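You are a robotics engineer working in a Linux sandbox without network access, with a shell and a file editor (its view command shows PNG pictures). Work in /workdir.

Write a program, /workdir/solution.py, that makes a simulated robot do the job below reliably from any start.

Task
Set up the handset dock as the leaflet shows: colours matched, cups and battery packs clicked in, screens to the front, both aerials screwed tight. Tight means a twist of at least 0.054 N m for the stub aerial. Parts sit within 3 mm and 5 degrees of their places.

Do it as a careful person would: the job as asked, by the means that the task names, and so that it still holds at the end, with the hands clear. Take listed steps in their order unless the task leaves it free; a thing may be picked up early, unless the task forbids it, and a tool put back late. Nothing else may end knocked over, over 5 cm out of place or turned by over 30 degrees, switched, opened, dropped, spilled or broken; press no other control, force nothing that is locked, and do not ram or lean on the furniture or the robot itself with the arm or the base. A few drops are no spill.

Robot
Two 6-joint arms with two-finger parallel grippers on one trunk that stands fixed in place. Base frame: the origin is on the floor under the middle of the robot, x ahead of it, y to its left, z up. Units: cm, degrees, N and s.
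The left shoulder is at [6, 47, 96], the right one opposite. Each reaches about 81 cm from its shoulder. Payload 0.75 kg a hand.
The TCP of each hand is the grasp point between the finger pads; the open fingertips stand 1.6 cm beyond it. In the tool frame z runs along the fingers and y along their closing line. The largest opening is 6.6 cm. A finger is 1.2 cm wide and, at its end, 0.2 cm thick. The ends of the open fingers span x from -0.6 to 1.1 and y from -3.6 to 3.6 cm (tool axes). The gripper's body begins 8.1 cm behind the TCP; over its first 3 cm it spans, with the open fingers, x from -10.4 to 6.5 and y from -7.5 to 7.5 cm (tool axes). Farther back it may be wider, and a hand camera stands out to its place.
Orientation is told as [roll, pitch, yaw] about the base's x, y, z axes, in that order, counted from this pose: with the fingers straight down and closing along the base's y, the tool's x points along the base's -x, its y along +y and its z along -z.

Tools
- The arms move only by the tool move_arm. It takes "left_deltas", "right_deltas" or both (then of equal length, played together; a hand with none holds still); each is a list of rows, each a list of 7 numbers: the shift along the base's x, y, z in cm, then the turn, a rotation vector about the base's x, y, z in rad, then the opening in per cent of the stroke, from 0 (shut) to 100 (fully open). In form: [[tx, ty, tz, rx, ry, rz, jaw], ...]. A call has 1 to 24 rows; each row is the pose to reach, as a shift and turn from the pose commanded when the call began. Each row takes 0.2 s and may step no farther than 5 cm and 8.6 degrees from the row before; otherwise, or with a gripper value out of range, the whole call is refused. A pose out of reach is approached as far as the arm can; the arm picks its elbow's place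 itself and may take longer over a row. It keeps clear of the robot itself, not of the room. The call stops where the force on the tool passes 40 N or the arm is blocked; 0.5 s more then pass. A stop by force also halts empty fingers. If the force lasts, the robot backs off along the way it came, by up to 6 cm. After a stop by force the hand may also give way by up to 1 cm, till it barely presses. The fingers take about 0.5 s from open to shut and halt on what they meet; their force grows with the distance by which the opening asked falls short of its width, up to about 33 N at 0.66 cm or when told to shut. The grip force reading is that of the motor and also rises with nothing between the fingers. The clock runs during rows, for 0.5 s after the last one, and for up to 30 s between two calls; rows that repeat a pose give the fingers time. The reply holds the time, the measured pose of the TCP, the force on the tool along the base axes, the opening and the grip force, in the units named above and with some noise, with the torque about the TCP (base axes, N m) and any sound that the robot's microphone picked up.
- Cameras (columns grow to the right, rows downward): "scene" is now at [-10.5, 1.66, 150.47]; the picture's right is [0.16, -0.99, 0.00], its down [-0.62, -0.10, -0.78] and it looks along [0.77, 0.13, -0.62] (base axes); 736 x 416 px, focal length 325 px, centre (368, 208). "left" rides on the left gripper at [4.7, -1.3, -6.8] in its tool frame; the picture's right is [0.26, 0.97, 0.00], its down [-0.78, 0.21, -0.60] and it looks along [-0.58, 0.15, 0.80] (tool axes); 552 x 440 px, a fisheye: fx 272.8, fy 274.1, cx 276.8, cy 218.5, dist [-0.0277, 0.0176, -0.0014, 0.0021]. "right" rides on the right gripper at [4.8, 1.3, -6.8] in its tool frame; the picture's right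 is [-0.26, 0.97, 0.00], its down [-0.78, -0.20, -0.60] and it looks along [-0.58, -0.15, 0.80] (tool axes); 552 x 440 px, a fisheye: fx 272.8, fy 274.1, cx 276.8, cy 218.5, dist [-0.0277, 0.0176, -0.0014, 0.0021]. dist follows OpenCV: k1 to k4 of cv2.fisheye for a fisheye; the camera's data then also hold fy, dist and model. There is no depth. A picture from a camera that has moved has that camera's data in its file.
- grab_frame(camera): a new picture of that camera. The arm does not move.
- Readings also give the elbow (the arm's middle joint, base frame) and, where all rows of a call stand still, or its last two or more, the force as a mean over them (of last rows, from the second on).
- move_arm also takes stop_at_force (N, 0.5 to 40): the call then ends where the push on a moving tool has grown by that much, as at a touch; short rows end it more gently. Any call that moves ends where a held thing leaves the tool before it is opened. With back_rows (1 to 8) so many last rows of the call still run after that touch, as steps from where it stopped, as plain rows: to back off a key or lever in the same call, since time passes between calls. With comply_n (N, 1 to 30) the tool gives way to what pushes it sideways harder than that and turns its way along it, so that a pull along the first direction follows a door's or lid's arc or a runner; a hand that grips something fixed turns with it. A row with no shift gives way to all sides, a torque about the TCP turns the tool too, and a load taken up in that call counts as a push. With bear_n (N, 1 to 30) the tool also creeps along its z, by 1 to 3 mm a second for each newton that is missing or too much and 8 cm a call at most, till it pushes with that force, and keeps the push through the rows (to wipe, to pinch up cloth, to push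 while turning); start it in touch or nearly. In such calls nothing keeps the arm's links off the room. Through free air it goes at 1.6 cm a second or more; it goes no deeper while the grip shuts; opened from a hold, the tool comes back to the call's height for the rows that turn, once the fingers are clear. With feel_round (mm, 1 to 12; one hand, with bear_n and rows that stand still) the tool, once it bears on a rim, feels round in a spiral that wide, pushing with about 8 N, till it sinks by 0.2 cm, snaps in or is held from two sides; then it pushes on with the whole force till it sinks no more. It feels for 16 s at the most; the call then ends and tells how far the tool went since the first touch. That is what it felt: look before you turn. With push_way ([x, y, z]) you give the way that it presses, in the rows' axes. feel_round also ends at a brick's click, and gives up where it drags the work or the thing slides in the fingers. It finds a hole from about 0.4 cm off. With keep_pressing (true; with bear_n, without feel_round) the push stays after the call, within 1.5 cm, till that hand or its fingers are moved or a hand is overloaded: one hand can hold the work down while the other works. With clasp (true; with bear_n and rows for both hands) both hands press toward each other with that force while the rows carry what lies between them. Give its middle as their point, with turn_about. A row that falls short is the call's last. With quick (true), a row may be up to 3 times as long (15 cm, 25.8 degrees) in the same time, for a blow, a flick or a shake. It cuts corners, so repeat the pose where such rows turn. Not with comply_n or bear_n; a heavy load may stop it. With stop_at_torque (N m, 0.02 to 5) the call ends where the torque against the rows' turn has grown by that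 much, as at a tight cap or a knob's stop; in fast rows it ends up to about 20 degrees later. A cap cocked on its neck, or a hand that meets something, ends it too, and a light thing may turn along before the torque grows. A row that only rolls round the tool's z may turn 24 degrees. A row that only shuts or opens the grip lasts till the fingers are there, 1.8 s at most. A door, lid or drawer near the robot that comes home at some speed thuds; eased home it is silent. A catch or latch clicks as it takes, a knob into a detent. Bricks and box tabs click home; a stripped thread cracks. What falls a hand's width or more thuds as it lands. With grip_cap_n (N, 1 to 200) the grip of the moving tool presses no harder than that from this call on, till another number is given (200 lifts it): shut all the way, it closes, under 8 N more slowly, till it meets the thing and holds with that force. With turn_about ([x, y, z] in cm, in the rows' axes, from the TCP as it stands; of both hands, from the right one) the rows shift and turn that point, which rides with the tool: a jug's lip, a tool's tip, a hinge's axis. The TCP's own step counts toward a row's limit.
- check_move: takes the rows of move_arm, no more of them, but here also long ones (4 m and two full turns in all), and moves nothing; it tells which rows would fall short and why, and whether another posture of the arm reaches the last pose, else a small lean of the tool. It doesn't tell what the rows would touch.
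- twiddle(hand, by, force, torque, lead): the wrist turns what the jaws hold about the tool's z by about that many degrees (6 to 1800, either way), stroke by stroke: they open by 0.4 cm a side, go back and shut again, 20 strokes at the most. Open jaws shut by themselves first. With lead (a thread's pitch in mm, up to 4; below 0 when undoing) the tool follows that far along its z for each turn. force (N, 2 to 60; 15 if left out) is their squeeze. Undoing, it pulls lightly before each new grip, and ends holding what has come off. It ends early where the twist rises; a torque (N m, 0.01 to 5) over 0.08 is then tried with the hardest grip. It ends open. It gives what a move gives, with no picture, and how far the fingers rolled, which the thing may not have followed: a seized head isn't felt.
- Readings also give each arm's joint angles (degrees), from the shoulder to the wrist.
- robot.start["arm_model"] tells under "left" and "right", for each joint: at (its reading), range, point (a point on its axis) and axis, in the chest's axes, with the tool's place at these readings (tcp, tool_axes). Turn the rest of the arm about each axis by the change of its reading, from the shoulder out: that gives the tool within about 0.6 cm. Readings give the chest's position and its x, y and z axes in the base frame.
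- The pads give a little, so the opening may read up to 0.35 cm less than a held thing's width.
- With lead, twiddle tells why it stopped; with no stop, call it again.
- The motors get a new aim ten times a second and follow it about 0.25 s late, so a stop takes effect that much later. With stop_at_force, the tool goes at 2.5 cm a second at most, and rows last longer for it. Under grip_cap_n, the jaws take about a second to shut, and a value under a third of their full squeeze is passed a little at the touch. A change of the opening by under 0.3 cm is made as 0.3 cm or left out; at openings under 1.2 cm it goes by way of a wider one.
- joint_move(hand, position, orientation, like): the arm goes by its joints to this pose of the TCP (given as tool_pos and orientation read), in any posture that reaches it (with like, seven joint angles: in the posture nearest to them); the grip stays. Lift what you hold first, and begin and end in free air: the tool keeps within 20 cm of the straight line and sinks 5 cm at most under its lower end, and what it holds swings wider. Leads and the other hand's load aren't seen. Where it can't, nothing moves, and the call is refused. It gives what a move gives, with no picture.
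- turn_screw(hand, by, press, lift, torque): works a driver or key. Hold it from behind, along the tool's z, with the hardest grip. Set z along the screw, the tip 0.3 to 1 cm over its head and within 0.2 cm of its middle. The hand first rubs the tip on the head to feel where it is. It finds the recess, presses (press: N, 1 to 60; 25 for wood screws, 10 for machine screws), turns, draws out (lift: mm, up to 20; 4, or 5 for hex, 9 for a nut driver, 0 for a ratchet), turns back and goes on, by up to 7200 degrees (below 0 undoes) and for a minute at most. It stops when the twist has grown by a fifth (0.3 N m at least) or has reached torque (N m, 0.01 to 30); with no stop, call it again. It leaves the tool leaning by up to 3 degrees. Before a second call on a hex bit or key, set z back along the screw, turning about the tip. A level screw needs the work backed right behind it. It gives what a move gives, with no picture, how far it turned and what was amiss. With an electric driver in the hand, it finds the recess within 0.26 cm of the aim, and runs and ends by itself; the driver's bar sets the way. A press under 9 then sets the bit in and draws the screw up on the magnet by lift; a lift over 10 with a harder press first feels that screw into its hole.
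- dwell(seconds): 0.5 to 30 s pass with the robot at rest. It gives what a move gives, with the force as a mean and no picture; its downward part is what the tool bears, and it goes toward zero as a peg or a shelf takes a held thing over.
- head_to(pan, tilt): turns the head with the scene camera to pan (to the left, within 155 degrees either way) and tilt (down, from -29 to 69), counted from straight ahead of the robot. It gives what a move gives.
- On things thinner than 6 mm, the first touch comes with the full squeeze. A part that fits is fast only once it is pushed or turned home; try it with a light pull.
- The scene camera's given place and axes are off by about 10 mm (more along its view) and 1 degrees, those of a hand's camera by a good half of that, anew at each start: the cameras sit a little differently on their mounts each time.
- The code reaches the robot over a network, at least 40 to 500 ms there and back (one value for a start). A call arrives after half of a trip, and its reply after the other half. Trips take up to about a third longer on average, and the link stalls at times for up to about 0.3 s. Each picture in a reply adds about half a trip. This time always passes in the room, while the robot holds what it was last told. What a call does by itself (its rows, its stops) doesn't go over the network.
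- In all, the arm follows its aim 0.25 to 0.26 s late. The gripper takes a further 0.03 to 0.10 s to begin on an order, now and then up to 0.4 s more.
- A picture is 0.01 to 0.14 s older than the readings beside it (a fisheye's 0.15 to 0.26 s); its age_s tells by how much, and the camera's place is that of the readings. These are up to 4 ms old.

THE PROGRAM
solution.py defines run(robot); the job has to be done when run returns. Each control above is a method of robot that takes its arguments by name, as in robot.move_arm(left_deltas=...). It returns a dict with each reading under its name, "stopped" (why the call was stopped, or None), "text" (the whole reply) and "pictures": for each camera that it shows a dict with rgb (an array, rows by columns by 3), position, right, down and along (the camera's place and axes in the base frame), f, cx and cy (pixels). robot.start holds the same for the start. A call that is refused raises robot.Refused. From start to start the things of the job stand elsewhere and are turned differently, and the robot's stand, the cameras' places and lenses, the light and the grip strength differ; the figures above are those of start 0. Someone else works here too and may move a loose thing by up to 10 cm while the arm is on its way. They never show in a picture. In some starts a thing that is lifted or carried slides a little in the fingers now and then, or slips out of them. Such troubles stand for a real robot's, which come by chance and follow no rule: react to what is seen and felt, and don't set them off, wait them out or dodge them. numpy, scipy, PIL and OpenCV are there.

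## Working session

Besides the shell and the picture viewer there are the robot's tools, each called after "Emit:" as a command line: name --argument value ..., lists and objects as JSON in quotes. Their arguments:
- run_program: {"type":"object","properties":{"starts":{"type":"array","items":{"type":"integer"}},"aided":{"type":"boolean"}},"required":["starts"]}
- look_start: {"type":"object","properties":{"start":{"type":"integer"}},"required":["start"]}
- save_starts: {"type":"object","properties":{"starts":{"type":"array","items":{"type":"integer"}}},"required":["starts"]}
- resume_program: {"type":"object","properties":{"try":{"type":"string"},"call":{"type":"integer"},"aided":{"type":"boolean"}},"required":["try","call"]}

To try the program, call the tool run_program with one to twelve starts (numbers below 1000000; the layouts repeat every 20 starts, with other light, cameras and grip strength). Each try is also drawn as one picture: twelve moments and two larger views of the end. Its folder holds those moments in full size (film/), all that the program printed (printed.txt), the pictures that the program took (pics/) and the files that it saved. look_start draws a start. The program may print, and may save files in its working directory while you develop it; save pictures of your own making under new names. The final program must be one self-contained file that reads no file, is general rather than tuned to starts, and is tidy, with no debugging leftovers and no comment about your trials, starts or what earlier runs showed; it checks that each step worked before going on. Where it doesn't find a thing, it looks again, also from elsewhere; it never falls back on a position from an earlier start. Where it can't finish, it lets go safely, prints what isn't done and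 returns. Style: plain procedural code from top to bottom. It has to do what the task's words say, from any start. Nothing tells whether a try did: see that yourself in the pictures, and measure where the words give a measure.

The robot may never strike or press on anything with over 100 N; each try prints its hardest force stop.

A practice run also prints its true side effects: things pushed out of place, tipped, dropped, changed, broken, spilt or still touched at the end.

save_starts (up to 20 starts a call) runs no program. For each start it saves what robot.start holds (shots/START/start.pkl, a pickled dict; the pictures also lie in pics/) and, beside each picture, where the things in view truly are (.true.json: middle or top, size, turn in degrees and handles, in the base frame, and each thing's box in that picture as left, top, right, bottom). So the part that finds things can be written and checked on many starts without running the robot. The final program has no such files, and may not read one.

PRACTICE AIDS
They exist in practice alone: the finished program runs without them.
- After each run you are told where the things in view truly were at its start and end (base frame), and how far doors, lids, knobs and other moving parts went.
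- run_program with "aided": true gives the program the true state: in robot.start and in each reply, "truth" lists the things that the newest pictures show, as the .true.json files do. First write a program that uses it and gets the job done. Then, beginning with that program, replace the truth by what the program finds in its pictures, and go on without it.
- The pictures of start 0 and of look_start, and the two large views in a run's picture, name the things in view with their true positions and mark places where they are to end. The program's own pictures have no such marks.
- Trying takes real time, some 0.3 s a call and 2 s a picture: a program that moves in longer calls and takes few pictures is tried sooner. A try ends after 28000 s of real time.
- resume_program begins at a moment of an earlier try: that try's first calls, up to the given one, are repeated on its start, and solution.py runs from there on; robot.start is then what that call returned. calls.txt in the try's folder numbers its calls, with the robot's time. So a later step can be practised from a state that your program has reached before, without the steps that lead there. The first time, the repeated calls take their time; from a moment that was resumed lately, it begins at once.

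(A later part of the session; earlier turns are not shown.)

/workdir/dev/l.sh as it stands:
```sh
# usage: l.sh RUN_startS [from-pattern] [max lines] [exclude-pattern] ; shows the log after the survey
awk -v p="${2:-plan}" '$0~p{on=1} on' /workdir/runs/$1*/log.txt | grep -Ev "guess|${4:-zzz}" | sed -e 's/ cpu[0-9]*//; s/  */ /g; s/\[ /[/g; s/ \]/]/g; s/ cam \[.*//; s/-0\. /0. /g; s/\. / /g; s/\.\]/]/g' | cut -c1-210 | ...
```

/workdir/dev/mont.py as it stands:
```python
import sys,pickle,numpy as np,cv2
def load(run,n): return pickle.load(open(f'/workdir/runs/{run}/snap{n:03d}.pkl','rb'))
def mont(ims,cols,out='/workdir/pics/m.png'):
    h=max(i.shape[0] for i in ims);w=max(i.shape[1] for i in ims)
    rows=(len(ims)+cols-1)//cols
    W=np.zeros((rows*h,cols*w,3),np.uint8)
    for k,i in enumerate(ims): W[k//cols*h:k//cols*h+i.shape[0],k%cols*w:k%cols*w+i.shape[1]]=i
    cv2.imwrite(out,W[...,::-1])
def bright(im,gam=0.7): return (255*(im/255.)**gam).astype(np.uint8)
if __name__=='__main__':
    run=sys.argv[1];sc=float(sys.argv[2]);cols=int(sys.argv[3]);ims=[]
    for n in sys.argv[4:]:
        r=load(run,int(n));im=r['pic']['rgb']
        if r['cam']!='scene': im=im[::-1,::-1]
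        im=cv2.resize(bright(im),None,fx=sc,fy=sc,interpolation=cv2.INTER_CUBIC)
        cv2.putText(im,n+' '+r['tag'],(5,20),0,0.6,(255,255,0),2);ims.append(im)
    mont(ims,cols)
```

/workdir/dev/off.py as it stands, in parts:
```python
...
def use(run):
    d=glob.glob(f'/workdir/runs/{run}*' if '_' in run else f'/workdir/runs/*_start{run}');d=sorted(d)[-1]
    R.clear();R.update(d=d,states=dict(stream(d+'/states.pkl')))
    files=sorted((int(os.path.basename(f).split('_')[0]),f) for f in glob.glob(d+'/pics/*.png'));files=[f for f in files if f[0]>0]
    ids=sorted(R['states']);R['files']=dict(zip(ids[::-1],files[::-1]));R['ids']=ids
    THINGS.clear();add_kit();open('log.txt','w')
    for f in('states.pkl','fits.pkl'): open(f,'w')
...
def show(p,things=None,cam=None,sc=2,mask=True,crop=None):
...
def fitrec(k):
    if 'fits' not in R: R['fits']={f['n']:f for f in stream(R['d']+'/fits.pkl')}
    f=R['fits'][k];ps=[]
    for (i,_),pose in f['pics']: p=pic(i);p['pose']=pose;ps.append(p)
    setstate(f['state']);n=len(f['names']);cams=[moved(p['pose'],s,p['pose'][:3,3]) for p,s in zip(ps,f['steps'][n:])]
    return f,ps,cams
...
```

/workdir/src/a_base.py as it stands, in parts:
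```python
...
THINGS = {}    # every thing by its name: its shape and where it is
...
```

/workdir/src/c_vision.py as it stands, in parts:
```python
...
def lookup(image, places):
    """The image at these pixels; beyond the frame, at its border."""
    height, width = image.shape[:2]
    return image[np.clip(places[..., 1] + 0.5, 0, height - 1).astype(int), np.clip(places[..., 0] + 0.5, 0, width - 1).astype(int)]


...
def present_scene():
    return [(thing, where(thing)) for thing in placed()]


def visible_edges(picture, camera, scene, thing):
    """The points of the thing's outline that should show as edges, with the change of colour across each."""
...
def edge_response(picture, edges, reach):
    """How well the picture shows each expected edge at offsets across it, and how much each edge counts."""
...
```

View /workdir/pics/m.png

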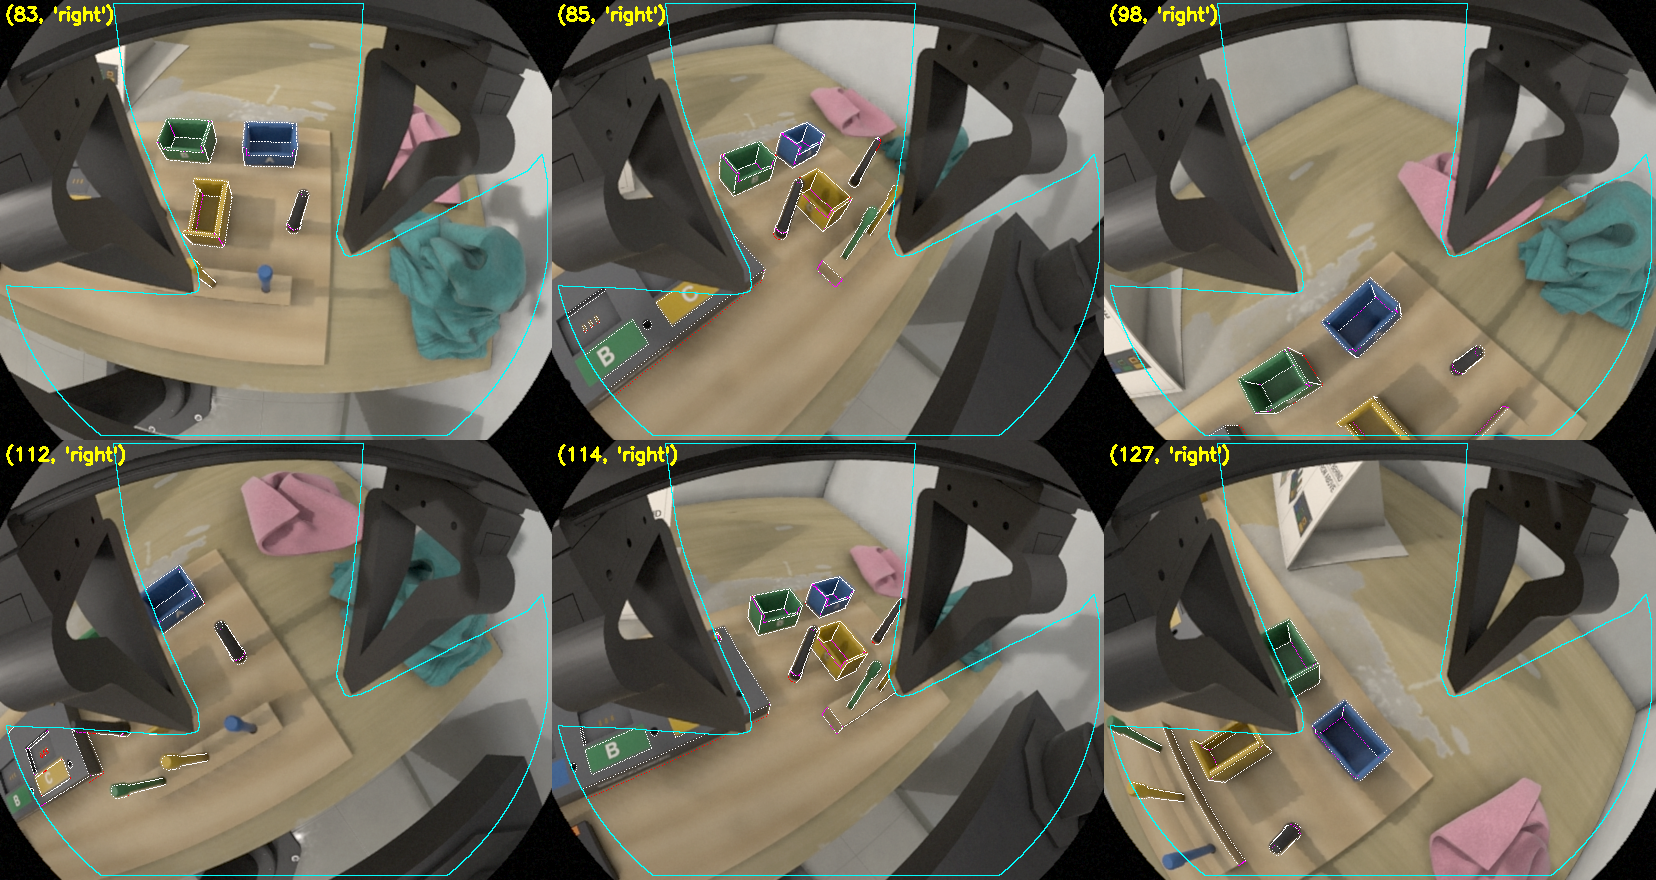

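```bash
cd /workdir && grep -E "plan |left the tool|thud|FOUND|FORGET|ASIDE|NOPICK|DONE" runs/025_start58/log.txt | sed -e 's/ cpu[0-9]*//; s/  */ /g' | cut -c1-185 | sed -n 9,100p; cat runs/025_start58/printed.txt | tail -5
```

```text
[194 391s] plan pack 1 left total 0.24 pick 0.01 place 0.02 to [ 3.18 39. 3.03] [ 1. 0. -0.] grasp [1.58 0. 0.01] dir [-0.26 0.01 -0.97] [-0.26 0.01 -0.97] [ -8. 32. 96. -4. 66. -10.]
[194 391s] plan pack 1 left total 0.24 pick 0.01 place 0.02 to [ 3.18 39. 3.03] [ 1. 0. -0.] grasp [1.58 0. 0.01] dir [-0.26 0.01 -0.97] [-0.26 0.01 -0.97] [ -8. 32. 96. -4. 66. -10.]
[226 436s] plan green handset left total 2.99 pick 0.04 place 0.09 to [-12.5 0. 6.51] [0. 0. 1.] grasp [-0.02 0. 6.99] dir [-0.5 0.02 -0.87] [-0. -0.87 -0.5 ] [ -50. 30. 118. -122. 38. 
[249 473s] plan green handset left total 0.37 pick 0.17 place 0.07 to [-0.06 0.93 9.55] [-0. -0. 1.] grasp [0.01 0. 6.98] dir [ 0. 0.26 -0.97] [ 0.26 -0. -0.97] [-56. 43. 62. 11. 66. 11
[280 520s] DONE the green handset
[280 520s] plan pack 2 left total 0.21 pick 0.0 place 0.0 to [ 3.17 30.5 3.03] [ 1. 0. -0.] grasp [1.58 0. 0. ] dir [ 0. 0. -1.] [-0. -0. -1.] [-21. 27. 104. -3. 48. -27.]
[280 520s] plan pack 2 left total 0.21 pick 0.0 place 0.0 to [ 3.17 30.5 3.03] [ 1. 0. -0.] grasp [1.58 0. 0. ] dir [ 0. 0. -1.] [-0. -0. -1.] [-21. 27. 104. -3. 48. -27.]
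[283 530s] NOPICK pack 2 6.6
[285 533s] plan pack 2 left total 0.16 pick 0.0 place 0.0 to [ 3.17 30.5 3.03] [ 1. 0. -0.] grasp [1.58 0. 0. ] dir [-0.01 -0. -1. ] [-0. -0. -1.] [-21. 27. 104. -3. 48. -28.]
[287 536s] NOPICK pack 2 6.6
[289 538s] plan pack 2 left total 0.15 pick 0.0 place 0.0 to [ 3.17 30.5 3.03] [ 1. 0. -0.] grasp [1.58 0. 0. ] dir [-0.01 0.01 -1. ] [-0. -0. -1.] [-21. 27. 104. -3. 48. -28.]
[320 575s] plan blue handset left total 2.55 pick 0.04 place 0.09 to [ 0. 30. 6.51] [0. 0. 1.] grasp [-0.02 0. 6.99] dir [-0.5 -0.02 -0.86] [-0.43 -0.75 -0.5 ] [ 0. 40. 97. -51. 85. 139
[341 608s] plan blue handset left total 0.48 pick 0.06 place 0.23 to [ 0. 11. 9.54] [-0. -0. 1.] grasp [0.01 0. 6.99] dir [ 0.35 0.61 -0.71] [ 0.71 0. -0.71] [ -59. 25. 107. 62. 41. -11
[372 656s] DONE the blue handset
[372 656s] plan pack 3 left total 0.33 pick 0.01 place 0.12 to [ 3.13 22.07 3.06] [1. 0. 0.] grasp [1.58 0. 0.01] dir [-0.26 -0.02 -0.97] [-0.26 -0.01 -0.97] [-28. 40. 81. -10. 71. 150.
[372 656s] plan pack 3 left total 0.33 pick 0.01 place 0.12 to [ 3.13 22.07 3.06] [1. 0. 0.] grasp [1.58 0. 0.01] dir [-0.26 -0.02 -0.97] [-0.26 -0.01 -0.97] [-28. 40. 81. -10. 71. 150.
[387 688s] ASIDE pack 3 4.09
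[399 709s] plan pack 3 left total 0.39 pick 0.01 place 0.12 to [ 3.13 22.07 3.06] [1. 0. 0.] grasp [1.58 0. 0.01] dir [-0.26 0. -0.97] [-0.26 -0.01 -0.97] [-28. 40. 81. -10. 72. 150.]
[414 732s] ASIDE pack 3 4.09
[426 753s] plan pack 3 left total 0.39 pick 0.01 place 0.12 to [ 3.13 22.07 3.06] [1. 0. 0.] grasp [1.58 0. 0.01] dir [-0.26 0. -0.97] [-0.26 -0.01 -0.97] [-28. 40. 81. -10. 72. 150.]
[439 774s] ASIDE pack 3 4.09
[452 796s] plan pack 3 left total 0.4 pick 0.01 place 0.12 to [ 3.13 22.07 3.06] [1. 0. 0.] grasp [1.58 0. 0.01] dir [-0.26 0. -0.97] [-0.26 -0.01 -0.97] [-28. 40. 81. -10. 72. 150.]
[465 817s] ASIDE pack 3 4.09
[478 839s] plan pack 3 left total 0.39 pick 0.01 place 0.12 to [ 3.13 22.07 3.06] [1. 0. 0.] grasp [1.58 0. 0.01] dir [-0.26 0. -0.97] [-0.26 -0.01 -0.97] [-28. 40. 81. -10. 72. 150.]
[492 861s] ASIDE pack 3 4.09
[506 884s] plan pack 3 left total 0.39 pick 0.01 place 0.12 to [ 3.13 22.07 3.06] [1. 0. 0.] grasp [1.58 0. 0.01] dir [-0.26 0. -0.97] [-0.26 -0.01 -0.97] [-28. 40. 81. -10. 72. 150.]
[515 896s] !! move_arm stopped in row 5 (left hand): the held thing left the tool; the commanded pose is now the measured one ['stopped in row 5 (left hand): the held thing left the too
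[516 897s] ASIDE pack 3 0.0
[516 897s] FORGET pack 3
[517 899s] FORGET pack 3
[525 920s] FOUND pack 3 0.59 [-12.5 0.19 0.9 ] [1. 0. 0.]
[525 920s] plan pack 3 left total 0.39 pick 0.01 place 0.12 to [ 3.13 22.07 3.06] [1. 0. 0.] grasp [1.58 0. 0.01] dir [-0.26 0.01 -0.97] [-0.26 -0.01 -0.97] [-28. 40. 81. -10. 72. 150.]
[540 953s] ASIDE pack 3 4.09
[552 974s] plan pack 3 left total 0.39 pick 0.01 place 0.12 to [ 3.13 22.07 3.06] [1. 0. 0.] grasp [1.58 0. 0.01] dir [-0.26 0. -0.97] [-0.26 -0.01 -0.97] [-28. 40. 81. -10. 72. 150.]
[566 996s] ASIDE pack 3 4.09
[580 1020s] plan pack 3 left total 0.39 pick 0.01 place 0.12 to [ 3.13 22.07 3.06] [1. 0. 0.] grasp [1.58 0. 0.01] dir [-0.26 0. -0.97] [-0.26 -0.01 -0.97] [-28. 40. 81. -10. 72. 150.]
[594 1042s] ASIDE pack 3 4.09
[608 1065s] plan pack 3 left total 0.39 pick 0.01 place 0.12 to [ 3.13 22.07 3.06] [1. 0. 0.] grasp [1.58 0. 0.01] dir [-0.26 0. -0.97] [-0.26 -0.01 -0.97] [-28. 40. 81. -10. 72. 150.]
[621 1086s] ASIDE pack 3 4.09
[637 1111s] plan pack 3 left total 0.4 pick 0.01 place 0.12 to [ 3.13 22.07 3.06] [1. 0. 0.] grasp [1.58 0. 0.01] dir [-0.26 0. -0.97] [-0.26 -0.01 -0.97] [-28. 40. 81. -10. 72. 150.]
[650 1131s] ASIDE pack 3 4.09
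[652 1140s] !! move_arm stopped in row 16 (left hand): the held thing left the tool; the commanded pose is now the measured one ['stopped in row 16 (left hand): the held thing left the 
[652 1140s] FORGET pack 3
[653 1142s] FORGET pack 3
[659 1156s] FOUND pack 3 0.58 [-12.54 -0.48 0.9 ] [ 1. -0. -0.]
[659 1156s] plan pack 3 left total 0.4 pick 0.01 place 0.12 to [ 3.13 22.07 3.06] [1. 0. 0.] grasp [1.58 0. 0.01] dir [-0.26 0.01 -0.97] [-0.26 -0.01 -0.97] [-28. 40. 81. -10. 72. 150.]
[673 1183s] ASIDE pack 3 4.09
[686 1205s] plan pack 3 left total 0.4 pick 0.01 place 0.12 to [ 3.13 22.07 3.06] [1. 0. 0.] grasp [1.58 0. 0.01] dir [-0.26 0. -0.97] [-0.26 -0.01 -0.97] [-28. 40. 81. -10. 72. 150.]
[686 1205s] plan pack 3 left total 0.4 pick 0.01 place 0.12 to [ 3.13 22.07 3.06] [1. 0. 0.] grasp [1.58 0. 0.01] dir [-0.26 0. -0.97] [-0.26 -0.01 -0.97] [-28. 40. 81. -10. 72. 150.]
[699 1226s] ASIDE pack 3 4.09
[714 1250s] plan pack 3 left total 0.4 pick 0.01 place 0.12 to [ 3.13 22.07 3.06] [1. 0. 0.] grasp [1.58 0. 0.01] dir [-0.26 0. -0.97] [-0.26 -0.01 -0.97] [-28. 40. 81. -10. 72. 150.]
[727 1271s] ASIDE pack 3 4.09
[739 1292s] plan pack 3 left total 0.39 pick 0.01 place 0.12 to [ 3.13 22.07 3.06] [1. 0. 0.] grasp [1.58 0. 0.01] dir [-0.26 0. -0.97] [-0.26 -0.01 -0.97] [-28. 40. 81. -10. 72. 150.]
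[752 1313s] ASIDE pack 3 4.09
[764 1334s] plan pack 3 left total 0.39 pick 0.01 place 0.12 to [ 3.13 22.07 3.06] [1. 0. 0.] grasp [1.58 0. 0.01] dir [-0.26 0. -0.97] [-0.26 -0.01 -0.97] [-28. 40. 81. -10. 72. 150.]
[777 1355s] ASIDE pack 3 4.09
[788 1375s] plan pack 3 left total 0.4 pick 0.01 place 0.12 to [ 3.13 22.07 3.06] [1. 0. 0.] grasp [1.58 0. 0.01] dir [-0.26 0. -0.97] [-0.26 -0.01 -0.97] [-28. 40. 81. -10. 72. 150.]
[800 1395s] ASIDE pack 3 4.09
[808 1411s] !! move_arm stopped in row 2 (left hand): the held thing left the tool; the commanded pose is now the measured one ['stopped in row 2 (left hand): the held thing left the to
[814 1419s] FORGET pack 3
[814 1419s] FORGET pack 3
[820 1433s] FOUND pack 3 0.64 [-12.28 -1.42 0.9 ] [ 1. -0. 0.]
[820 1433s] plan pack 3 left total 0.41 pick 0.01 place 0.12 to [ 3.13 22.07 3.06] [1. 0. 0.] grasp [1.58 0. 0.01] dir [-0.26 0. -0.97] [-0.26 -0.01 -0.97] [-28. 40. 81. -10. 72. 150.]
[833 1458s] ASIDE pack 3 4.09
[845 1479s] plan pack 3 left total 0.39 pick 0.01 place 0.12 to [ 3.13 22.07 3.06] [1. 0. 0.] grasp [1.58 0. 0.01] dir [-0.26 0. -0.97] [-0.26 -0.01 -0.97] [-28. 40. 81. -10. 72. 150.]
[859 1501s] ASIDE pack 3 4.09
[860 1506s] !! move_arm stopped in row 16 (left hand): the held thing left the tool; the commanded pose is now the measured one ['heard: thud', 'stopped in row 16 (left hand): the held 
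[860 1506s] FORGET pack 3
[861 1508s] FORGET pack 3
[866 1516s] FOUND pack 3 1.0 [-9.14 14.54 0.91] [ 1. -0. -0.]
[866 1516s] plan yellow handset left total 0.12 pick 0.02 place 0.07 to [ 0. 24. 1.33] [1. 0. 0.] grasp [-0.02 0. 6.99] dir [-0.26 -0.01 -0.97] [-0.26 0. -0.97] [-27. 38. 90. -10. 64. -
[889 1552s] plan yellow handset left total 0.06 pick 0.01 place 0.05 to [ 0. 24. 1.33] [1. 0. 0.] grasp [-0.02 0. 7. ] dir [ 0. 0. -1.] [ 0. 0. -1.] [-31. 30. 104. -3. 45. 145.]
[910 1588s] plan yellow handset left total 0.06 pick 0.01 place 0.05 to [ 0. 24. 1.33] [1. 0. 0.] grasp [-0.02 0. 7. ] dir [ 0. 0. -1.] [ 0. 0. -1.] [-31. 30. 104. -3. 45. 145.]
Not done: the yellow handset, the green handset's pack, the blue handset's pack, the yellow handset's pack, the green stylus, the blue stylus, the yellow stylus, the left aerial, the right aerial
```

```bash
cd /workdir && for d in runs/*; do n=$(cat $d/log.txt $d/printed.txt 2>/dev/null | grep -c "left the tool"); t=$(cat $d/log.txt $d/printed.txt 2>/dev/null | grep -c "thud"); c=$(wc -l < $d/calls.txt 2>/dev/null); echo -n "$(basename $d):$c/$n/$t "; done; echo; grep -h "NOPICK" -B4 runs/025_start49/log.txt runs/025_start58/log.txt | sed -e 's/ cpu[0-9]*//; s/  */ /g; s/ cam \[.*//' | cut -c1-150
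```

```text
002_start1:/0/0 003_start2:8/0/0 004_start2:67/0/0 005_start4:64/0/0 006_start10:230/0/0 006_start30:230/0/0 007_start10:209/0/0 008_start10:143/0/0 009_start10:162/0/0 010_start10:207/0/0 011_start10:130/0/0 012_start30:78/0/0 013_start100:69/0/0 013_start102:77/0/0 013_start107:68/0/0 013_start113:63/0/0 014_start0:343/1/0 014_start10:301/0/0 015_start3:188/0/0 016_start0:721/0/0 016_start10:1068/0/0 017_start0:909/1/0 017_start10:638/0/0 018_start0:464/0/0 019_start0:364/0/0 020_start0:42/0/0 021_start2:391/0/0 022_start20:613/0/0 022_start21:1146/0/0 022_start22:1232/0/0 022_start25:1444/0/0 022_start31:731/2/0 022_start33:1378/1/0 023_start31:658/0/0 024_start31:2332/0/0 025_start40:1241/0/0 025_start43:1024/0/0 025_start46:1007/0/0 025_start47:1329/0/0 025_start48:1146/0/0 025_start49:1231/0/0 025_start52:1339/0/0 025_start58:937/4/1 
[98 213s] fit 93 [98] | green cup 0.95 60 [ 0.07 0.4 -0. ] [0. 0. 6.3]
[98 213s] TRUTH green cup [-15.4 -6.9 2.1] mine-true [ 0.02 -0.15 0.08] yaw 2.0 tilt 0
[98 213s] fit 94 [98] | green cup 0.44 58 [-0.13 0.81 0. ] [ 0. -0. -8.9]
[98 213s] TRUTH green cup [-15.4 -6.9 2.1] mine-true [ 0.31 -0.23 -0.03] yaw 2.0 tilt 0
[98 213s] NOPICK green cup 6.19
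--
[656 1012s] DONE the blue stylus
[656 1012s] plan yellow stylus right total 0.3 pick 0.02 place 0.11 to [ -3.56 -14. 5.72] [-0. -0. 1.] grasp [0.01 0. 6.78] dir [ 0.19 0.06 -0.98] [ 0
[659 1018s] fit 198 [659] | yellow stylus 0.97 93 [ 0.7 0.51 -0. ] [-5.3 2. -0. ]
[659 1018s] TRUTH yellow stylus [-10. -30. 5.3] mine-true [0.27 0.15 0.13] yaw -2.0 tilt 11
[659 1018s] NOPICK yellow stylus 3.13
--
[283 530s] fit 130 [283] | pack 2 0.58 117 [ 0.02 0.39 -0. ] [ 0. 0. -10.]
[283 530s] TRUTH pack 2 [-9.2 23.3 0.9] mine-true [-0.6 -1.19 0.05] yaw 3.0 tilt 0
[283 530s] fit 131 [283] | pack 2 0.18 84 [-0.26 -0.38 -0. ] [ 0. 0. -1.2]
[283 530s] TRUTH pack 2 [-9.2 23.3 0.9] mine-true [-0.8 -0.59 0.06] yaw 3.0 tilt 0
[283 530s] NOPICK pack 2 6.6
--
[287 536s] fit 135 [287] | pack 2 0.90 131 [-0.09 -0.12 -0.01] [-0. 0. 0.8]
[287 536s] TRUTH pack 2 [-9.2 23.3 0.9] mine-true [-0.07 -0.05 0.1 ] yaw 3.0 tilt 0
[287 536s] fit 136 [287] | pack 2 0.91 118 [-0.27 -0.25 -0.01] [-0. 0. -5.7]
[287 536s] TRUTH pack 2 [-9.2 23.3 0.9] mine-true [-0.06 -0.03 -0.02] yaw 3.0 tilt 0
[287 536s] NOPICK pack 2 6.6bash: runs/002_start1/calls.txt: No such file or directory
```

```bash
cd /workdir && for r in 014_start0 017_start0 022_start31 022_start33; do echo == $r; cat runs/$r/log.txt runs/$r/printed.txt | grep -E "plan |left the tool|thud|FOUND|ATTEMPT|DONE|END" | grep -B2 -A3 "left the tool" | sed -e 's/ cpu[0-9]*//; s/  */ /g' | cut -c1-150; done
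```

```text
== 014_start0
[149 250s] plan blue cup right total 2.26 pick 0.31 place 0.01 to [-12.5 -6. 2.1] [0. 0. 1.] grasp [0. 0.01 1.78] dir [-0.02 0.26 -0.97] [ 0. 0.26 -0.
[177 287s] plan blue cup left total 0.31 pick 0.02 place 0.08 to [ 0.22 11.01 4.34] [-0. -0. 1.] grasp [ 0. -0.01 1.78] dir [-0. -0.5 -0.87] [-0. -0.5
[188 308s] !! move_arm stopped in row 4 (left hand): the held thing left the tool; the commanded pose is now the measured one ['stopped in row 4 (left
[231 407s] plan blue cup left total 0.32 pick 0.02 place 0.08 to [ 0.22 11.01 4.34] [-0. -0. 1.] grasp [ 0. -0.01 1.78] dir [ 0.06 -0.5 -0.87] [-0. -0
[245 427s] ATTEMPT blue cup left 0 [-1. 1.]
[272 454s] plan yellow cup right total 2.59 pick 0.52 place 0.04 to [-12.5 -6. 2.1] [0. 0. 1.] grasp [0. 0. 1.78] dir [-0. -0. -1.] [ 0. -0. -1.] [ 47
== 017_start0
[648 864s] END [-0.03 -0.02 0.43] [ 0.4 -1.1 -0.2] F [-4. 4. 8.] gap 4.09
[653 869s] plan yellow handset left total 4.5 pick 0.3 place 0.14 to [ 0. 30. 1.33] [1. 0. 0.] grasp [-0.02 0. 11.01] dir [ 0.25 0.01 -0.97] [ 0.13 0.
[669 890s] !! move_arm stopped in row 5 (left hand): the held thing left the tool; the commanded pose is now the measured one ['stopped in row 5 (left
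[675 898s] FOUND yellow handset 0.63 [ 4.57 22.15 1.33] [ 1. 0. -0.]
[675 898s] plan yellow handset left total 4.59 pick 0.41 place 0.08 to [ 0. 30. 1.33] [1. 0. 0.] grasp [-0.02 0. 9.01] dir [ 0.26 -0.01 -0.97] [ 0. 0.
[701 932s] plan yellow handset left total 2.62 pick 0.06 place 0.06 to [-12.5 6. 6.51] [0. 0. 1.] grasp [-0.01 0. 6.99] dir [-0. -0.71 -0.71] [-0. -0.
== 022_start31
[323 600s] plan pack 2 left total 0.23 pick 0.01 place 0.02 to [ 3.29 30.58 3.05] [ 1. 0. -0.] grasp [ 1.58 0. -0.01] dir [ 0.26 0.01 -0.97] [ 0.26 0.
[323 600s] plan pack 2 left total 0.23 pick 0.01 place 0.02 to [ 3.29 30.58 3.05] [ 1. 0. -0.] grasp [ 1.58 0. -0.01] dir [ 0.26 0.01 -0.97] [ 0.26 0.
[335 625s] !! move_arm stopped in row 4 (left hand): the held thing left the tool; the commanded pose is now the measured one ['stopped in row 4 (left
[342 640s] FOUND pack 2 0.64 [-12.15 17.17 0.91] [ 1. -0. 0.]
[342 640s] plan pack 2 left total 0.23 pick 0.01 place 0.02 to [ 3.29 30.58 3.05] [ 1. 0. -0.] grasp [ 1.58 0. -0.01] dir [ 0.26 0.01 -0.97] [ 0.26 0.
[354 662s] ATTEMPT pack 2 left [ 1. -1.]
--
[557 974s] plan yellow handset left total 4.32 pick 0.17 place 0.07 to [-12.5 18. 1.33] [1. 0. 0.] grasp [-0.02 0. 5.01] dir [ 0.5 0.01 -0.87] [-0.25 
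[580 1023s] plan yellow handset left total 2.66 pick 0.04 place 0.09 to [-12.5 12. 6.51] [0. 0. 1.] grasp [-0.02 0. 6.99] dir [ 0.25 0.43 -0.87] [-0. 
[591 1042s] !! move_arm stopped in row 3 (left hand): the held thing left the tool; the commanded pose is now the measured one ['stopped in row 3 (lef
[599 1060s] FOUND yellow handset 0.58 [-12.34 17.46 1.33] [1. 0. 0.]
[599 1060s] plan yellow handset left total 2.66 pick 0.04 place 0.09 to [-12.5 12. 6.51] [0. 0. 1.] grasp [-0.02 0. 6.99] dir [ 0.24 0.44 -0.87] [-0. 
[621 1101s] plan yellow handset right total 0.54 pick 0.06 place 0.23 to [-0.04 -9. 9.55] [ 0. -0. 1.] grasp [0.01 0. 6.99] dir [ 0. 0.71 -0.71] [ 0.7
== 022_start33
[879 1377s] ATTEMPT aerial 1 left [-0.17 0.14 0. ]
[888 1386s] ATTEMPT aerial 1 left [ 0.04 -0.24 0. ]
[922 1450s] !! move_arm stopped in row 2 (left hand): the held thing left the tool; the commanded pose is now the measured one ['stopped in row 2 (lef
[940 1487s] FOUND aerial 1 0.73 [ 0.64 20.27 0.69] [ 1. 0. -0.03]
[940 1487s] plan aerial 1 left total 3.59 pick 0.41 place 3.15 to [ 2.74 14.56 7.72] [-0.01 -0. 1. ] grasp [-0.46 0. 5.62] dir [ 0.14 -0.25 -0.96] [ 0
[954 1519s] ATTEMPT aerial 1 left [0. 0. 0.]
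```

```bash
cd /workdir && cat dev/pin2.py; grep -E "pinch|PINCH" runs/025_start4[079]/log.txt | sed -e 's/ cpu[0-9]*//; s/  */ /g' | cut -c1-200
```

```text
import sys,time
from off import *
for run,n in (("022_start31",658),):
    use(run)
    for k,left,s in stream(R['d']+'/steps.pkl'):
        if k==n: setstate(s)
    for h in HANDS: ARM[h]['base']=ARM[h]['stand']
    for c in BAYS:
        t=time.time();plan_pinch(THINGS[c+' handset'])
    print(open('log.txt').read(),time.time()-t)
runs/025_start40/log.txt:[558 874s] pinch green handset left 7.86 entry -20.0 0.7 1.3 pinch 7.0 -5.0 0.7 0.6 roll -20.0 [36. 47. 38.]
runs/025_start40/log.txt:[572 904s] PINCH 3.54 [ 0.25 0.2 0.21 -0. 0. -0. ]
runs/025_start40/log.txt:[577 911s] pinch blue handset left 0.06 entry 0.0 0.0 0.0 pinch 0.0 0.0 0.0 0.0 roll -35.0 [51. 59. 59.]
runs/025_start40/log.txt:[587 930s] PINCH 3.43 [-0.08 0.06 -0.15 0. 0. -0. ]
runs/025_start40/log.txt:[591 936s] pinch yellow handset right 0.13 entry 0.0 0.0 0.0 pinch 0.0 0.0 0.0 0.0 roll 52.5 [54. 58. 58.]
runs/025_start40/log.txt:[603 963s] PINCH 3.43 [-0.12 0.15 0.03 0. -0. 0. ]
runs/025_start47/log.txt:[523 886s] pinch green handset left 30.71 entry -20.0 0.7 1.3 pinch 0.0 -20.0 0.7 0.6 roll -20.0 [32. 44. 45.]
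runs/025_start47/log.txt:[537 917s] PINCH 4.29 [-0.09 0.21 -0.36 0. 0.01 0.01]
runs/025_start47/log.txt:[543 929s] PINCH 4.32 [-0. -0.02 -0.32 -0. 0. -0.01]
runs/025_start47/log.txt:[548 936s] pinch green handset left 30.78 entry -20.0 0.7 1.3 pinch 0.0 -20.0 0.7 0.6 roll -20.0 [31. 43. 44.]
runs/025_start47/log.txt:[557 954s] PINCH 4.29 [ 0.01 0.05 0.11 -0. 0. -0. ]
runs/025_start47/log.txt:[562 965s] PINCH 4.29 [-0.08 0.06 -0.37 -0. 0.01 0. ]
runs/025_start47/log.txt:[593 1018s] pinch green handset left 0.0 entry 0.0 0.0 0.0 pinch 0.0 0.0 0.0 0.0 roll -5.0 [52. 60. 60.]
runs/025_start47/log.txt:[606 1048s] PINCH 3.43 [ 0.09 -0.04 0.04 -0. -0. -0. ]
runs/025_start47/log.txt:[645 1110s] pinch blue handset left 0.07 entry 0.0 0.0 0.0 pinch 0.0 0.0 0.0 0.0 roll -40.0 [52. 59. 59.]
runs/025_start47/log.txt:[657 1142s] PINCH 3.43 [-0.02 -0.03 0.01 0. -0. -0. ]
runs/025_start47/log.txt:[661 1149s] pinch yellow handset right 0.11 entry 0.0 0.0 0.0 pinch 0.0 0.0 0.0 0.0 roll 50.0 [55. 59. 59.]
runs/025_start47/log.txt:[672 1176s] PINCH 3.43 [-0.1 -0.02 -0.14 -0. 0.01 -0. ]
runs/025_start49/log.txt:[540 827s] pinch green handset left 8.17 entry -20.0 0.7 1.3 pinch 7.0 -5.0 0.7 0.6 roll -20.0 [34. 46. 36.]
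runs/025_start49/log.txt:[554 856s] PINCH 3.47 [-0.14 -0.12 0.45 -0. -0. -0.01]
runs/025_start49/log.txt:[559 863s] pinch blue handset left 0.07 entry 0.0 0.0 0.0 pinch 0.0 0.0 0.0 0.0 roll -37.5 [51. 59. 59.]
runs/025_start49/log.txt:[572 884s] PINCH 3.43 [-0.12 -0.05 -0.15 0. 0. -0.01]
runs/025_start49/log.txt:[576 890s] pinch yellow handset right 0.13 entry 0.0 0.0 0.0 pinch 0.0 0.0 0.0 0.0 roll 55.0 [55. 59. 59.]
runs/025_start49/log.txt:[587 916s] PINCH 3.43 [-0.04 -0.09 -0.26 -0. 0. 0. ]
```

```bash
cd /workdir && for r in 025_start43 025_start52; do echo == $r; grep -v "TRUTH.*dock" runs/$r/log.txt | grep -B16 -E "\] arc |ASIDE aerial" | sed -e 's/ cpu[0-9]*//; s/  */ /g; s/ cam \[.*//' | cut -c1-140 | grep -E "dock|arc|ASIDE|stroke|DOCK|LEFT|^--" ; done
```

```text
== 025_start43
[779 1428s] fit 251 [779] | dock 0.72 179 [0.02 0. 0. ] [-0. 0. 0.]
[779 1428s] fit 252 [779] | dock 0.31 204 [-0.22 0.24 -0. ] [-0. -0. 1.5]
[779 1428s] fit 253 [779] | dock 0.65 202 [-0.55 0.1 0. ] [-0. -0. 0.6]
[779 1428s] fit 254 [779] | dock 0.73 179 [-0.09 0.22 0. ] [-0. -0. -0.6]
[779 1428s] fit 255 [779] | dock 0.68 192 [ 0.57 -0.07 0. ] [-0. 0. 1.]
[779 1428s] arc 20 95
--
[865 1695s] fit 356 [865] | dock 0.97 771 [ 0.29 -0.09 -0. ] [ 0. -0. 0.2]
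[865 1695s] DOCK [-0. -0.02 0.02 -0. -0. 0. ]
[866 1695s] fit 357 [866] | dock 0.81 34 [-0.02 -0.07 0. ] [ 0. -0. -0.]
[866 1695s] LEFT [-0.07 -0.03 -0.09] [-0.1 0.3 -0. ] F [ 5. -1. 4.] M [0.1, 0.06, -0.05] gap 2.42
[869 1708s] fit 359 [869] | dock 0.78 322 [ 0. 0.06 -0. ] [-0. 0. -0.3]
[872 1713s] arc 20 95
--
[925 1817s] fit 400 [925] | dock 0.74 262 [ 0.02 -0.04 0. ] [-0. -0. -0.]
[925 1817s] fit 401 [925] | dock 0.09 199 [ 0.09 0.03 -0. ] [-0. -0. -0.8]
[925 1817s] fit 402 [925] | dock 0.73 258 [ 0.45 -0.31 0. ] [ 0. 0. -2.4]
[925 1817s] fit 403 [925] | dock 0.73 260 [ 0.35 -0.06 0. ] [0. 0. 2.4]
[925 1817s] fit 404 [925] | dock 0.74 262 [-0.09 -0.36 0. ] [ 0. -0. -2.7]
[929 1823s] fit 406 [929] | dock 0.65 220 [-0.01 0. -0. ] [-0. -0. -0.]
[929 1823s] fit 407 [929] | dock 0.06 203 [ 0.15 -0.14 -0. ] [ 0. -0. 0.6]
[929 1823s] fit 408 [929] | dock 0.63 231 [-0.29 0.43 -0. ] [-0. -0. 1.8]
[929 1823s] fit 409 [929] | dock 0.49 227 [-0.03 -0.27 -0. ] [-0. -0. 0.4]
[929 1823s] fit 410 [929] | dock 0.65 219 [ 0.04 -0.2 -0. ] [ 0. -0. -0.]
[929 1823s] arc 25 120
== 025_start52
[942 1829s] fit 374 [942] | dock 0.83 154 [ 0. -0.01 0. ] [-0. -0. 0.]
[951 1838s] fit 376 [951] | dock 0.82 160 [-0.01 0. 0. ] [ 0. -0. 0.]
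[958 1845s] fit 378 [958] | dock 0.81 151 [ 0.01 0. -0. ] [-0. -0. -0.]
[958 1845s] arc 15 65
--
[1157 2248s] fit 575 [1157] | dock 0.50 151 [ 0.01 0. -0. ] [-0. 0. -0.]
[1157 2248s] fit 576 [1157] | dock 0.03 316 [ 0.05 -0.08 -0. ] [0. 0. 0.2]
[1157 2248s] fit 577 [1157] | dock 0.48 149 [ 0.24 0.06 -0. ] [-0. 0. 1.9]
[1157 2248s] fit 578 [1157] | dock 0.49 144 [ 0.31 0.02 -0. ] [-0. 0. -1.9]
[1157 2248s] fit 579 [1157] | dock 0.49 150 [ 0.22 0.22 -0. ] [-0. 0. 1.3]
[1166 2258s] fit 581 [1166] | dock 0.35 105 [ 0. 0.01 -0. ] [-0. 0. 0.1]
[1166 2258s] fit 582 [1166] | dock 0.04 182 [-0.15 -0.04 0. ] [ 0. -0. 0.6]
[1166 2258s] fit 583 [1166] | dock 0.33 106 [ 0.2 -0.11 -0. ] [-0. 0. -1.8]
[1166 2258s] fit 584 [1166] | dock 0.33 114 [-0.41 -0.1 0. ] [0. 0. 2.2]
[1166 2258s] fit 585 [1166] | dock 0.31 108 [-0.18 -0.05 -0. ] [-0. 0. -0.4]
[1166 2258s] ASIDE aerial 1 1.04
--
[1201 2326s] fit 597 [1201] | dock 0.56 157 [-0.03 0.01 -0. ] [-0. 0. 0.1]
[1201 2326s] fit 598 [1201] | dock 0.04 326 [ 0.06 -0.06 -0. ] [ 0. -0. 0.4]
[1201 2326s] fit 599 [1201] | dock 0.55 156 [-0.11 0.04 -0. ] [-0. 0. -2.2]
[1201 2326s] fit 600 [1201] | dock 0.56 154 [ 0.17 0.11 -0. ] [-0. 0. -0.3]
[1201 2326s] fit 601 [1201] | dock 0.55 155 [ 0.21 0.17 -0. ] [-0. 0. 0.8]
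[1208 2334s] fit 603 [1208] | dock 0.36 108 [-0. 0.01 0. ] [-0. 0. -0.3]
[1208 2334s] fit 604 [1208] | dock 0.04 310 [-0.12 -0.06 0. ] [-0. -0. -0.6]
[1208 2334s] fit 605 [1208] | dock 0.34 116 [-0.34 -0.14 0. ] [-0. 0. -0.4]
[1208 2334s] fit 606 [1208] | dock 0.37 107 [ 0.3 -0.16 0. ] [0. 0. 1.]
[1208 2334s] fit 607 [1208] | dock 0.23 117 [-0.16 -0.04 0. ] [-0. 0. -1.3]
[1208 2334s] arc 30 120
--
[1272 2533s] fit 683 [1272] | dock 0.31 118 [ 0.38 -0.34 -0. ] [0. 0. 1.4]
[1272 2533s] fit 684 [1272] | dock 0.07 127 [-0.15 0.32 0. ] [-0. -0. -0.6]
[1279 2551s] fit 686 [1279] | dock 0.96 811 [-0.01 -0.14 -0. ] [ 0. -0. -0.]
[1279 2551s] DOCK [-0.96 0.21 0.03 -0. 0. 0.07]
[1280 2551s] fit 687 [1280] | dock 0.92 340 [ 0.09 0.1 -0. ] [ 0. 0. -0.]
[1280 2551s] LEFT [-0.07 -0.06 -0.19] [-1.3 0.4 -0. ] F [ 5. -0. 4.] M [0.07, 0.09, 0.08] gap 2.42
[1284 2566s] fit 689 [1284] | dock 0.74 263 [-0.04 -0.06 -0. ] [-0. 0. -0.]
[1284 2566s] fit 690 [1284] | dock 0.73 262 [-0.11 0.29 -0. ] [-0. 0. -0.7]
[1284 2566s] fit 691 [1284] | dock 0.74 264 [ 0.15 -0.39 -0. ] [0. 0. 2.5]
[1284 2566s] fit 692 [1284] | dock 0.73 264 [ 0.05 0.4 -0. ] [-0. 0. 1.3]
[1284 2566s] fit 693 [1284] | dock 0.74 263 [ 0.21 0.01 -0. ] [-0. 0. -0.9]
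[1287 2571s] arc 25 120
```

```bash
cd /workdir/dev && cat > dk.py <<'E'
from off import *
ims=[]
for run,k in (('025_start52',581),('025_start46',432),('025_start43',406)):
    use(run);f,ps,cams=fitrec(k);p=ps[0];E=visible_edges(p,cams[0],present_scene(),THINGS['dock'])
    o,r,w=edge_response(p,E,3);best=(r*(np.abs(o)<1.1)).max(1)
    key=[tuple(np.round(np.r_[c,s],2)) for c,s in zip(E['colour'],E['shade'])]
    print(run)
    for kk in sorted(set(key)):
        m=np.array([x==kk for x in key])
        if m.sum()>6:
            a=lookup(p['log'],E['places'][m]+2*E['normal'][m]);b=lookup(p['log'],E['places'][m]-2*E['normal'][m])
            print('  ',np.array(kk),m.sum(),'w',w[m].mean().round(2),'resp',np.percentile(best[m],[20,50,80]),'seen',np.median(a-b,0),np.exp(np.median(a,0)).round()-10,np.exp(np.median(b,0)).round()-10)
    ims.append(show(p,[THINGS['dock']],cams[0],1))
mont(ims,3)
E
python3 dk.py
```

```text
025_start52
   [ 0.    0.    0.   -0.48] 119 w 0.48 resp [0.   0.88 1.4 ] seen [-0.09 -0.16 -0.28] [53. 47. 40.] [56. 54. 53.]
   [ 0.  0.  0. -0.] 8 w 0.12 resp [0.1  0.12 0.35] seen [-0.05 -0.04 -0.  ] [43. 37. 28.] [46. 39. 30.]
   [0.   0.   0.   0.48] 16 w 0.48 resp [0.62 0.8  1.05] seen [0.06 0.13 0.28] [53. 52. 51.] [50. 44. 37.]
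   [0.68 0.52 0.21 0.48] 75 w 1.0 resp [0.27 0.32 0.37] seen [0.36 0.33 0.28] [75. 63. 47.] [50. 44. 34.]
   [ 0.76  0.52 -0.46 -0.48] 21 w 1.0 resp [1.04 1.13 1.15] seen [ 0.22  0.05 -0.77] [48. 36.  9.] [35. 32. 29.]
025_start46
   [-0.68 -0.52 -0.21 -0.48] 11 w 1.0 resp [0.14 0.58 0.63] seen [-0.67 -0.64 -0.58] [47. 38. 27.] [102.  82.  57.]
   [ 0.    0.    0.   -0.48] 62 w 0.48 resp [0.   1.39 2.18] seen [-0.09 -0.18 -0.35] [48. 43. 34.] [57. 54. 52.]
   [ 0.  0.  0. -0.] 9 w 0.1 resp [0.69 0.78 1.11] seen [0.29 0.29 0.25] [47. 42. 32.] [31. 27. 22.]
   [0.   0.   0.   0.48] 14 w 0.48 resp [1.23 1.7  2.58] seen [0.27 0.35 0.47] [51. 48. 45.] [35. 30. 24.]
   [0.68 0.52 0.21 0.48] 45 w 0.99 resp [0.16 0.17 0.2 ] seen [0.14 0.11 0.04] [43. 35. 23.] [37. 31. 22.]
025_start43
   [-0.68 -0.52 -0.21 -0.48] 9 w 0.65 resp [0.14 0.15 0.18] seen [-0.08 -0.04  0.06] [47. 44. 36.] [51. 45. 33.]
   [-0.68 -0.52 -0.21 -0.  ] 17 w 1.0 resp [0.52 0.58 0.82] seen [-0.02  0.08  0.35] [50. 50. 50.] [48. 42. 32.]
   [-0.3   0.08  0.48 -0.12] 25 w 1.0 resp [0.7  0.83 1.11] seen [-0.49 -0.3  -0.04] [17. 23. 35.] [32. 34. 37.]
   [-0.3   0.32 -0.15 -0.48] 20 w 1.0 resp [0.54 0.61 0.73] seen [0.   0.31 0.03] [15. 27. 17.] [15. 17. 16.]
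   [ 0.    0.    0.   -0.48] 91 w 0.48 resp [0.52 1.54 1.84] seen [-0.21 -0.27 -0.41] [57. 52. 46.] [72. 72. 74.]
   [0.68 0.52 0.21 0.  ] 11 w 1.0 resp [0.59 0.72 1.16] seen [ 0.18  0.09 -0.12] [53. 47. 36.] [44. 44. 44.]
   [0.68 0.52 0.21 0.48] 66 w 1.0 resp [0.19 0.21 0.26] seen [0.25 0.22 0.18] [68. 60. 47.] [51. 46. 38.]
   [ 0.76  0.52 -0.46 -0.48] 20 w 1.0 resp [0.95 0.99 1.02] seen [ 0.61  0.47 -0.26] [39. 30.  8.] [16. 16. 13.]
```

View /workdir/pics/m.png

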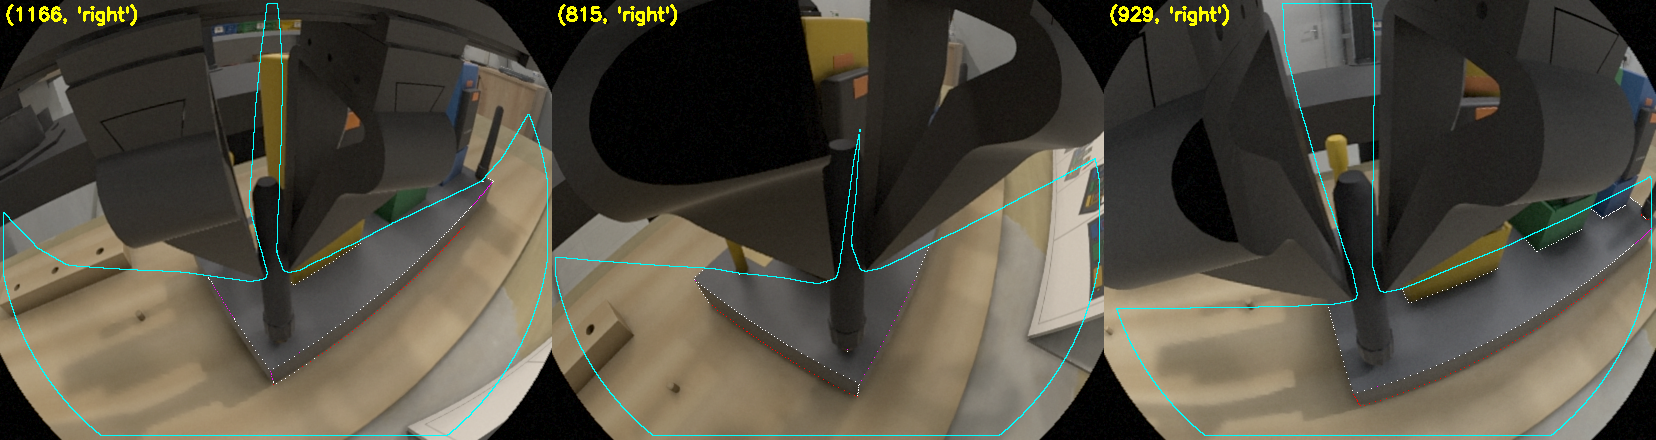

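```bash
cd /workdir/dev && cat rep.py
```

```text
"""replay the tracks of a batch with the present code: python3 rep.py RUN kinds [every]"""
import re,collections
from off import *
def cases(run,kinds,every=1):
    use(run);L=open(R['d']+'/log.txt').read().split('\n');seen=collections.OrderedDict()
    for a,b in zip(L,L[1:]):
        m=re.match(r'\[(\d+) .* fit (\d+) \[(\d+)\] \| (.*?) (\d\.\d\d) (\d+) ',a)
        if m and 'TRUTH' in b and any(k in m[4] for k in kinds):
            c=np.array(re.search(r'\[([^\]]*?)\] mine-true',b)[1].split(),float)
            seen.setdefault((int(m[3]),m[4]),(int(m[2]),c,b.split('tilt')[-1]))
    out=list(seen.items())[::every]
    R['fits']={f['n']:f for f in stream(R['d']+'/fits.pkl') if f['n'] in {v[0] for _,v in out}}
    for (n,name),(k,c,tilt) in out:
        f=R['fits'][k];hand=f['pics'][0][0][1];B=f['state']['ARM'][hand]['base'][:3,:3]
        if abs(B@B.T-np.eye(3)).max()>1e-5: continue
        def load():
            p=pic(n);p['pose']=f['pics'][0][1];setstate(f['state']);set_pose(THINGS[name],f['poses'][0]);return p
        yield n,name,k,c,hand,f['prior'][0],load,tilt
if __name__=='__main__':
    G=collections.defaultdict(list)
    for run in sorted(glob.glob(f'/workdir/runs/{sys.argv[1]}*')):
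        run=os.path.basename(run)
        for n,name,k,c,hand,w,load,tilt in cases(run,sys.argv[2].split(','),int(sys.argv[3]) if len(sys.argv)>3 else 1):
            p=load();t=THINGS[name];held=rides_on(t,hand);e0=norm(centre(t)-c);r=track(p,t,w,3.5 if held else 2);e=norm(centre(t)-c)
            key=t['kind']+(' held' if held else ' on' if t['on'] else '');G[key].append((t['support'],e,r is True))
            if r is False or e>0.35: print(run[4:],n,f'f{k}',name,'held' if held else t['on'],r,f"{t['support']:.2f}/{t['shown']:.0f} e0 {e0:.2f} e {e:.2f}",tilt)
    for k in sorted(G):
        a=np.array(G[k]);print(k,len(a),'ok',int(a[:,2].sum()),'sup',np.percentile(a[:,0],[0,2,10,50]).round(2),'err',np.percentile(a[:,1],[50,90,98,100]).round(2))
```

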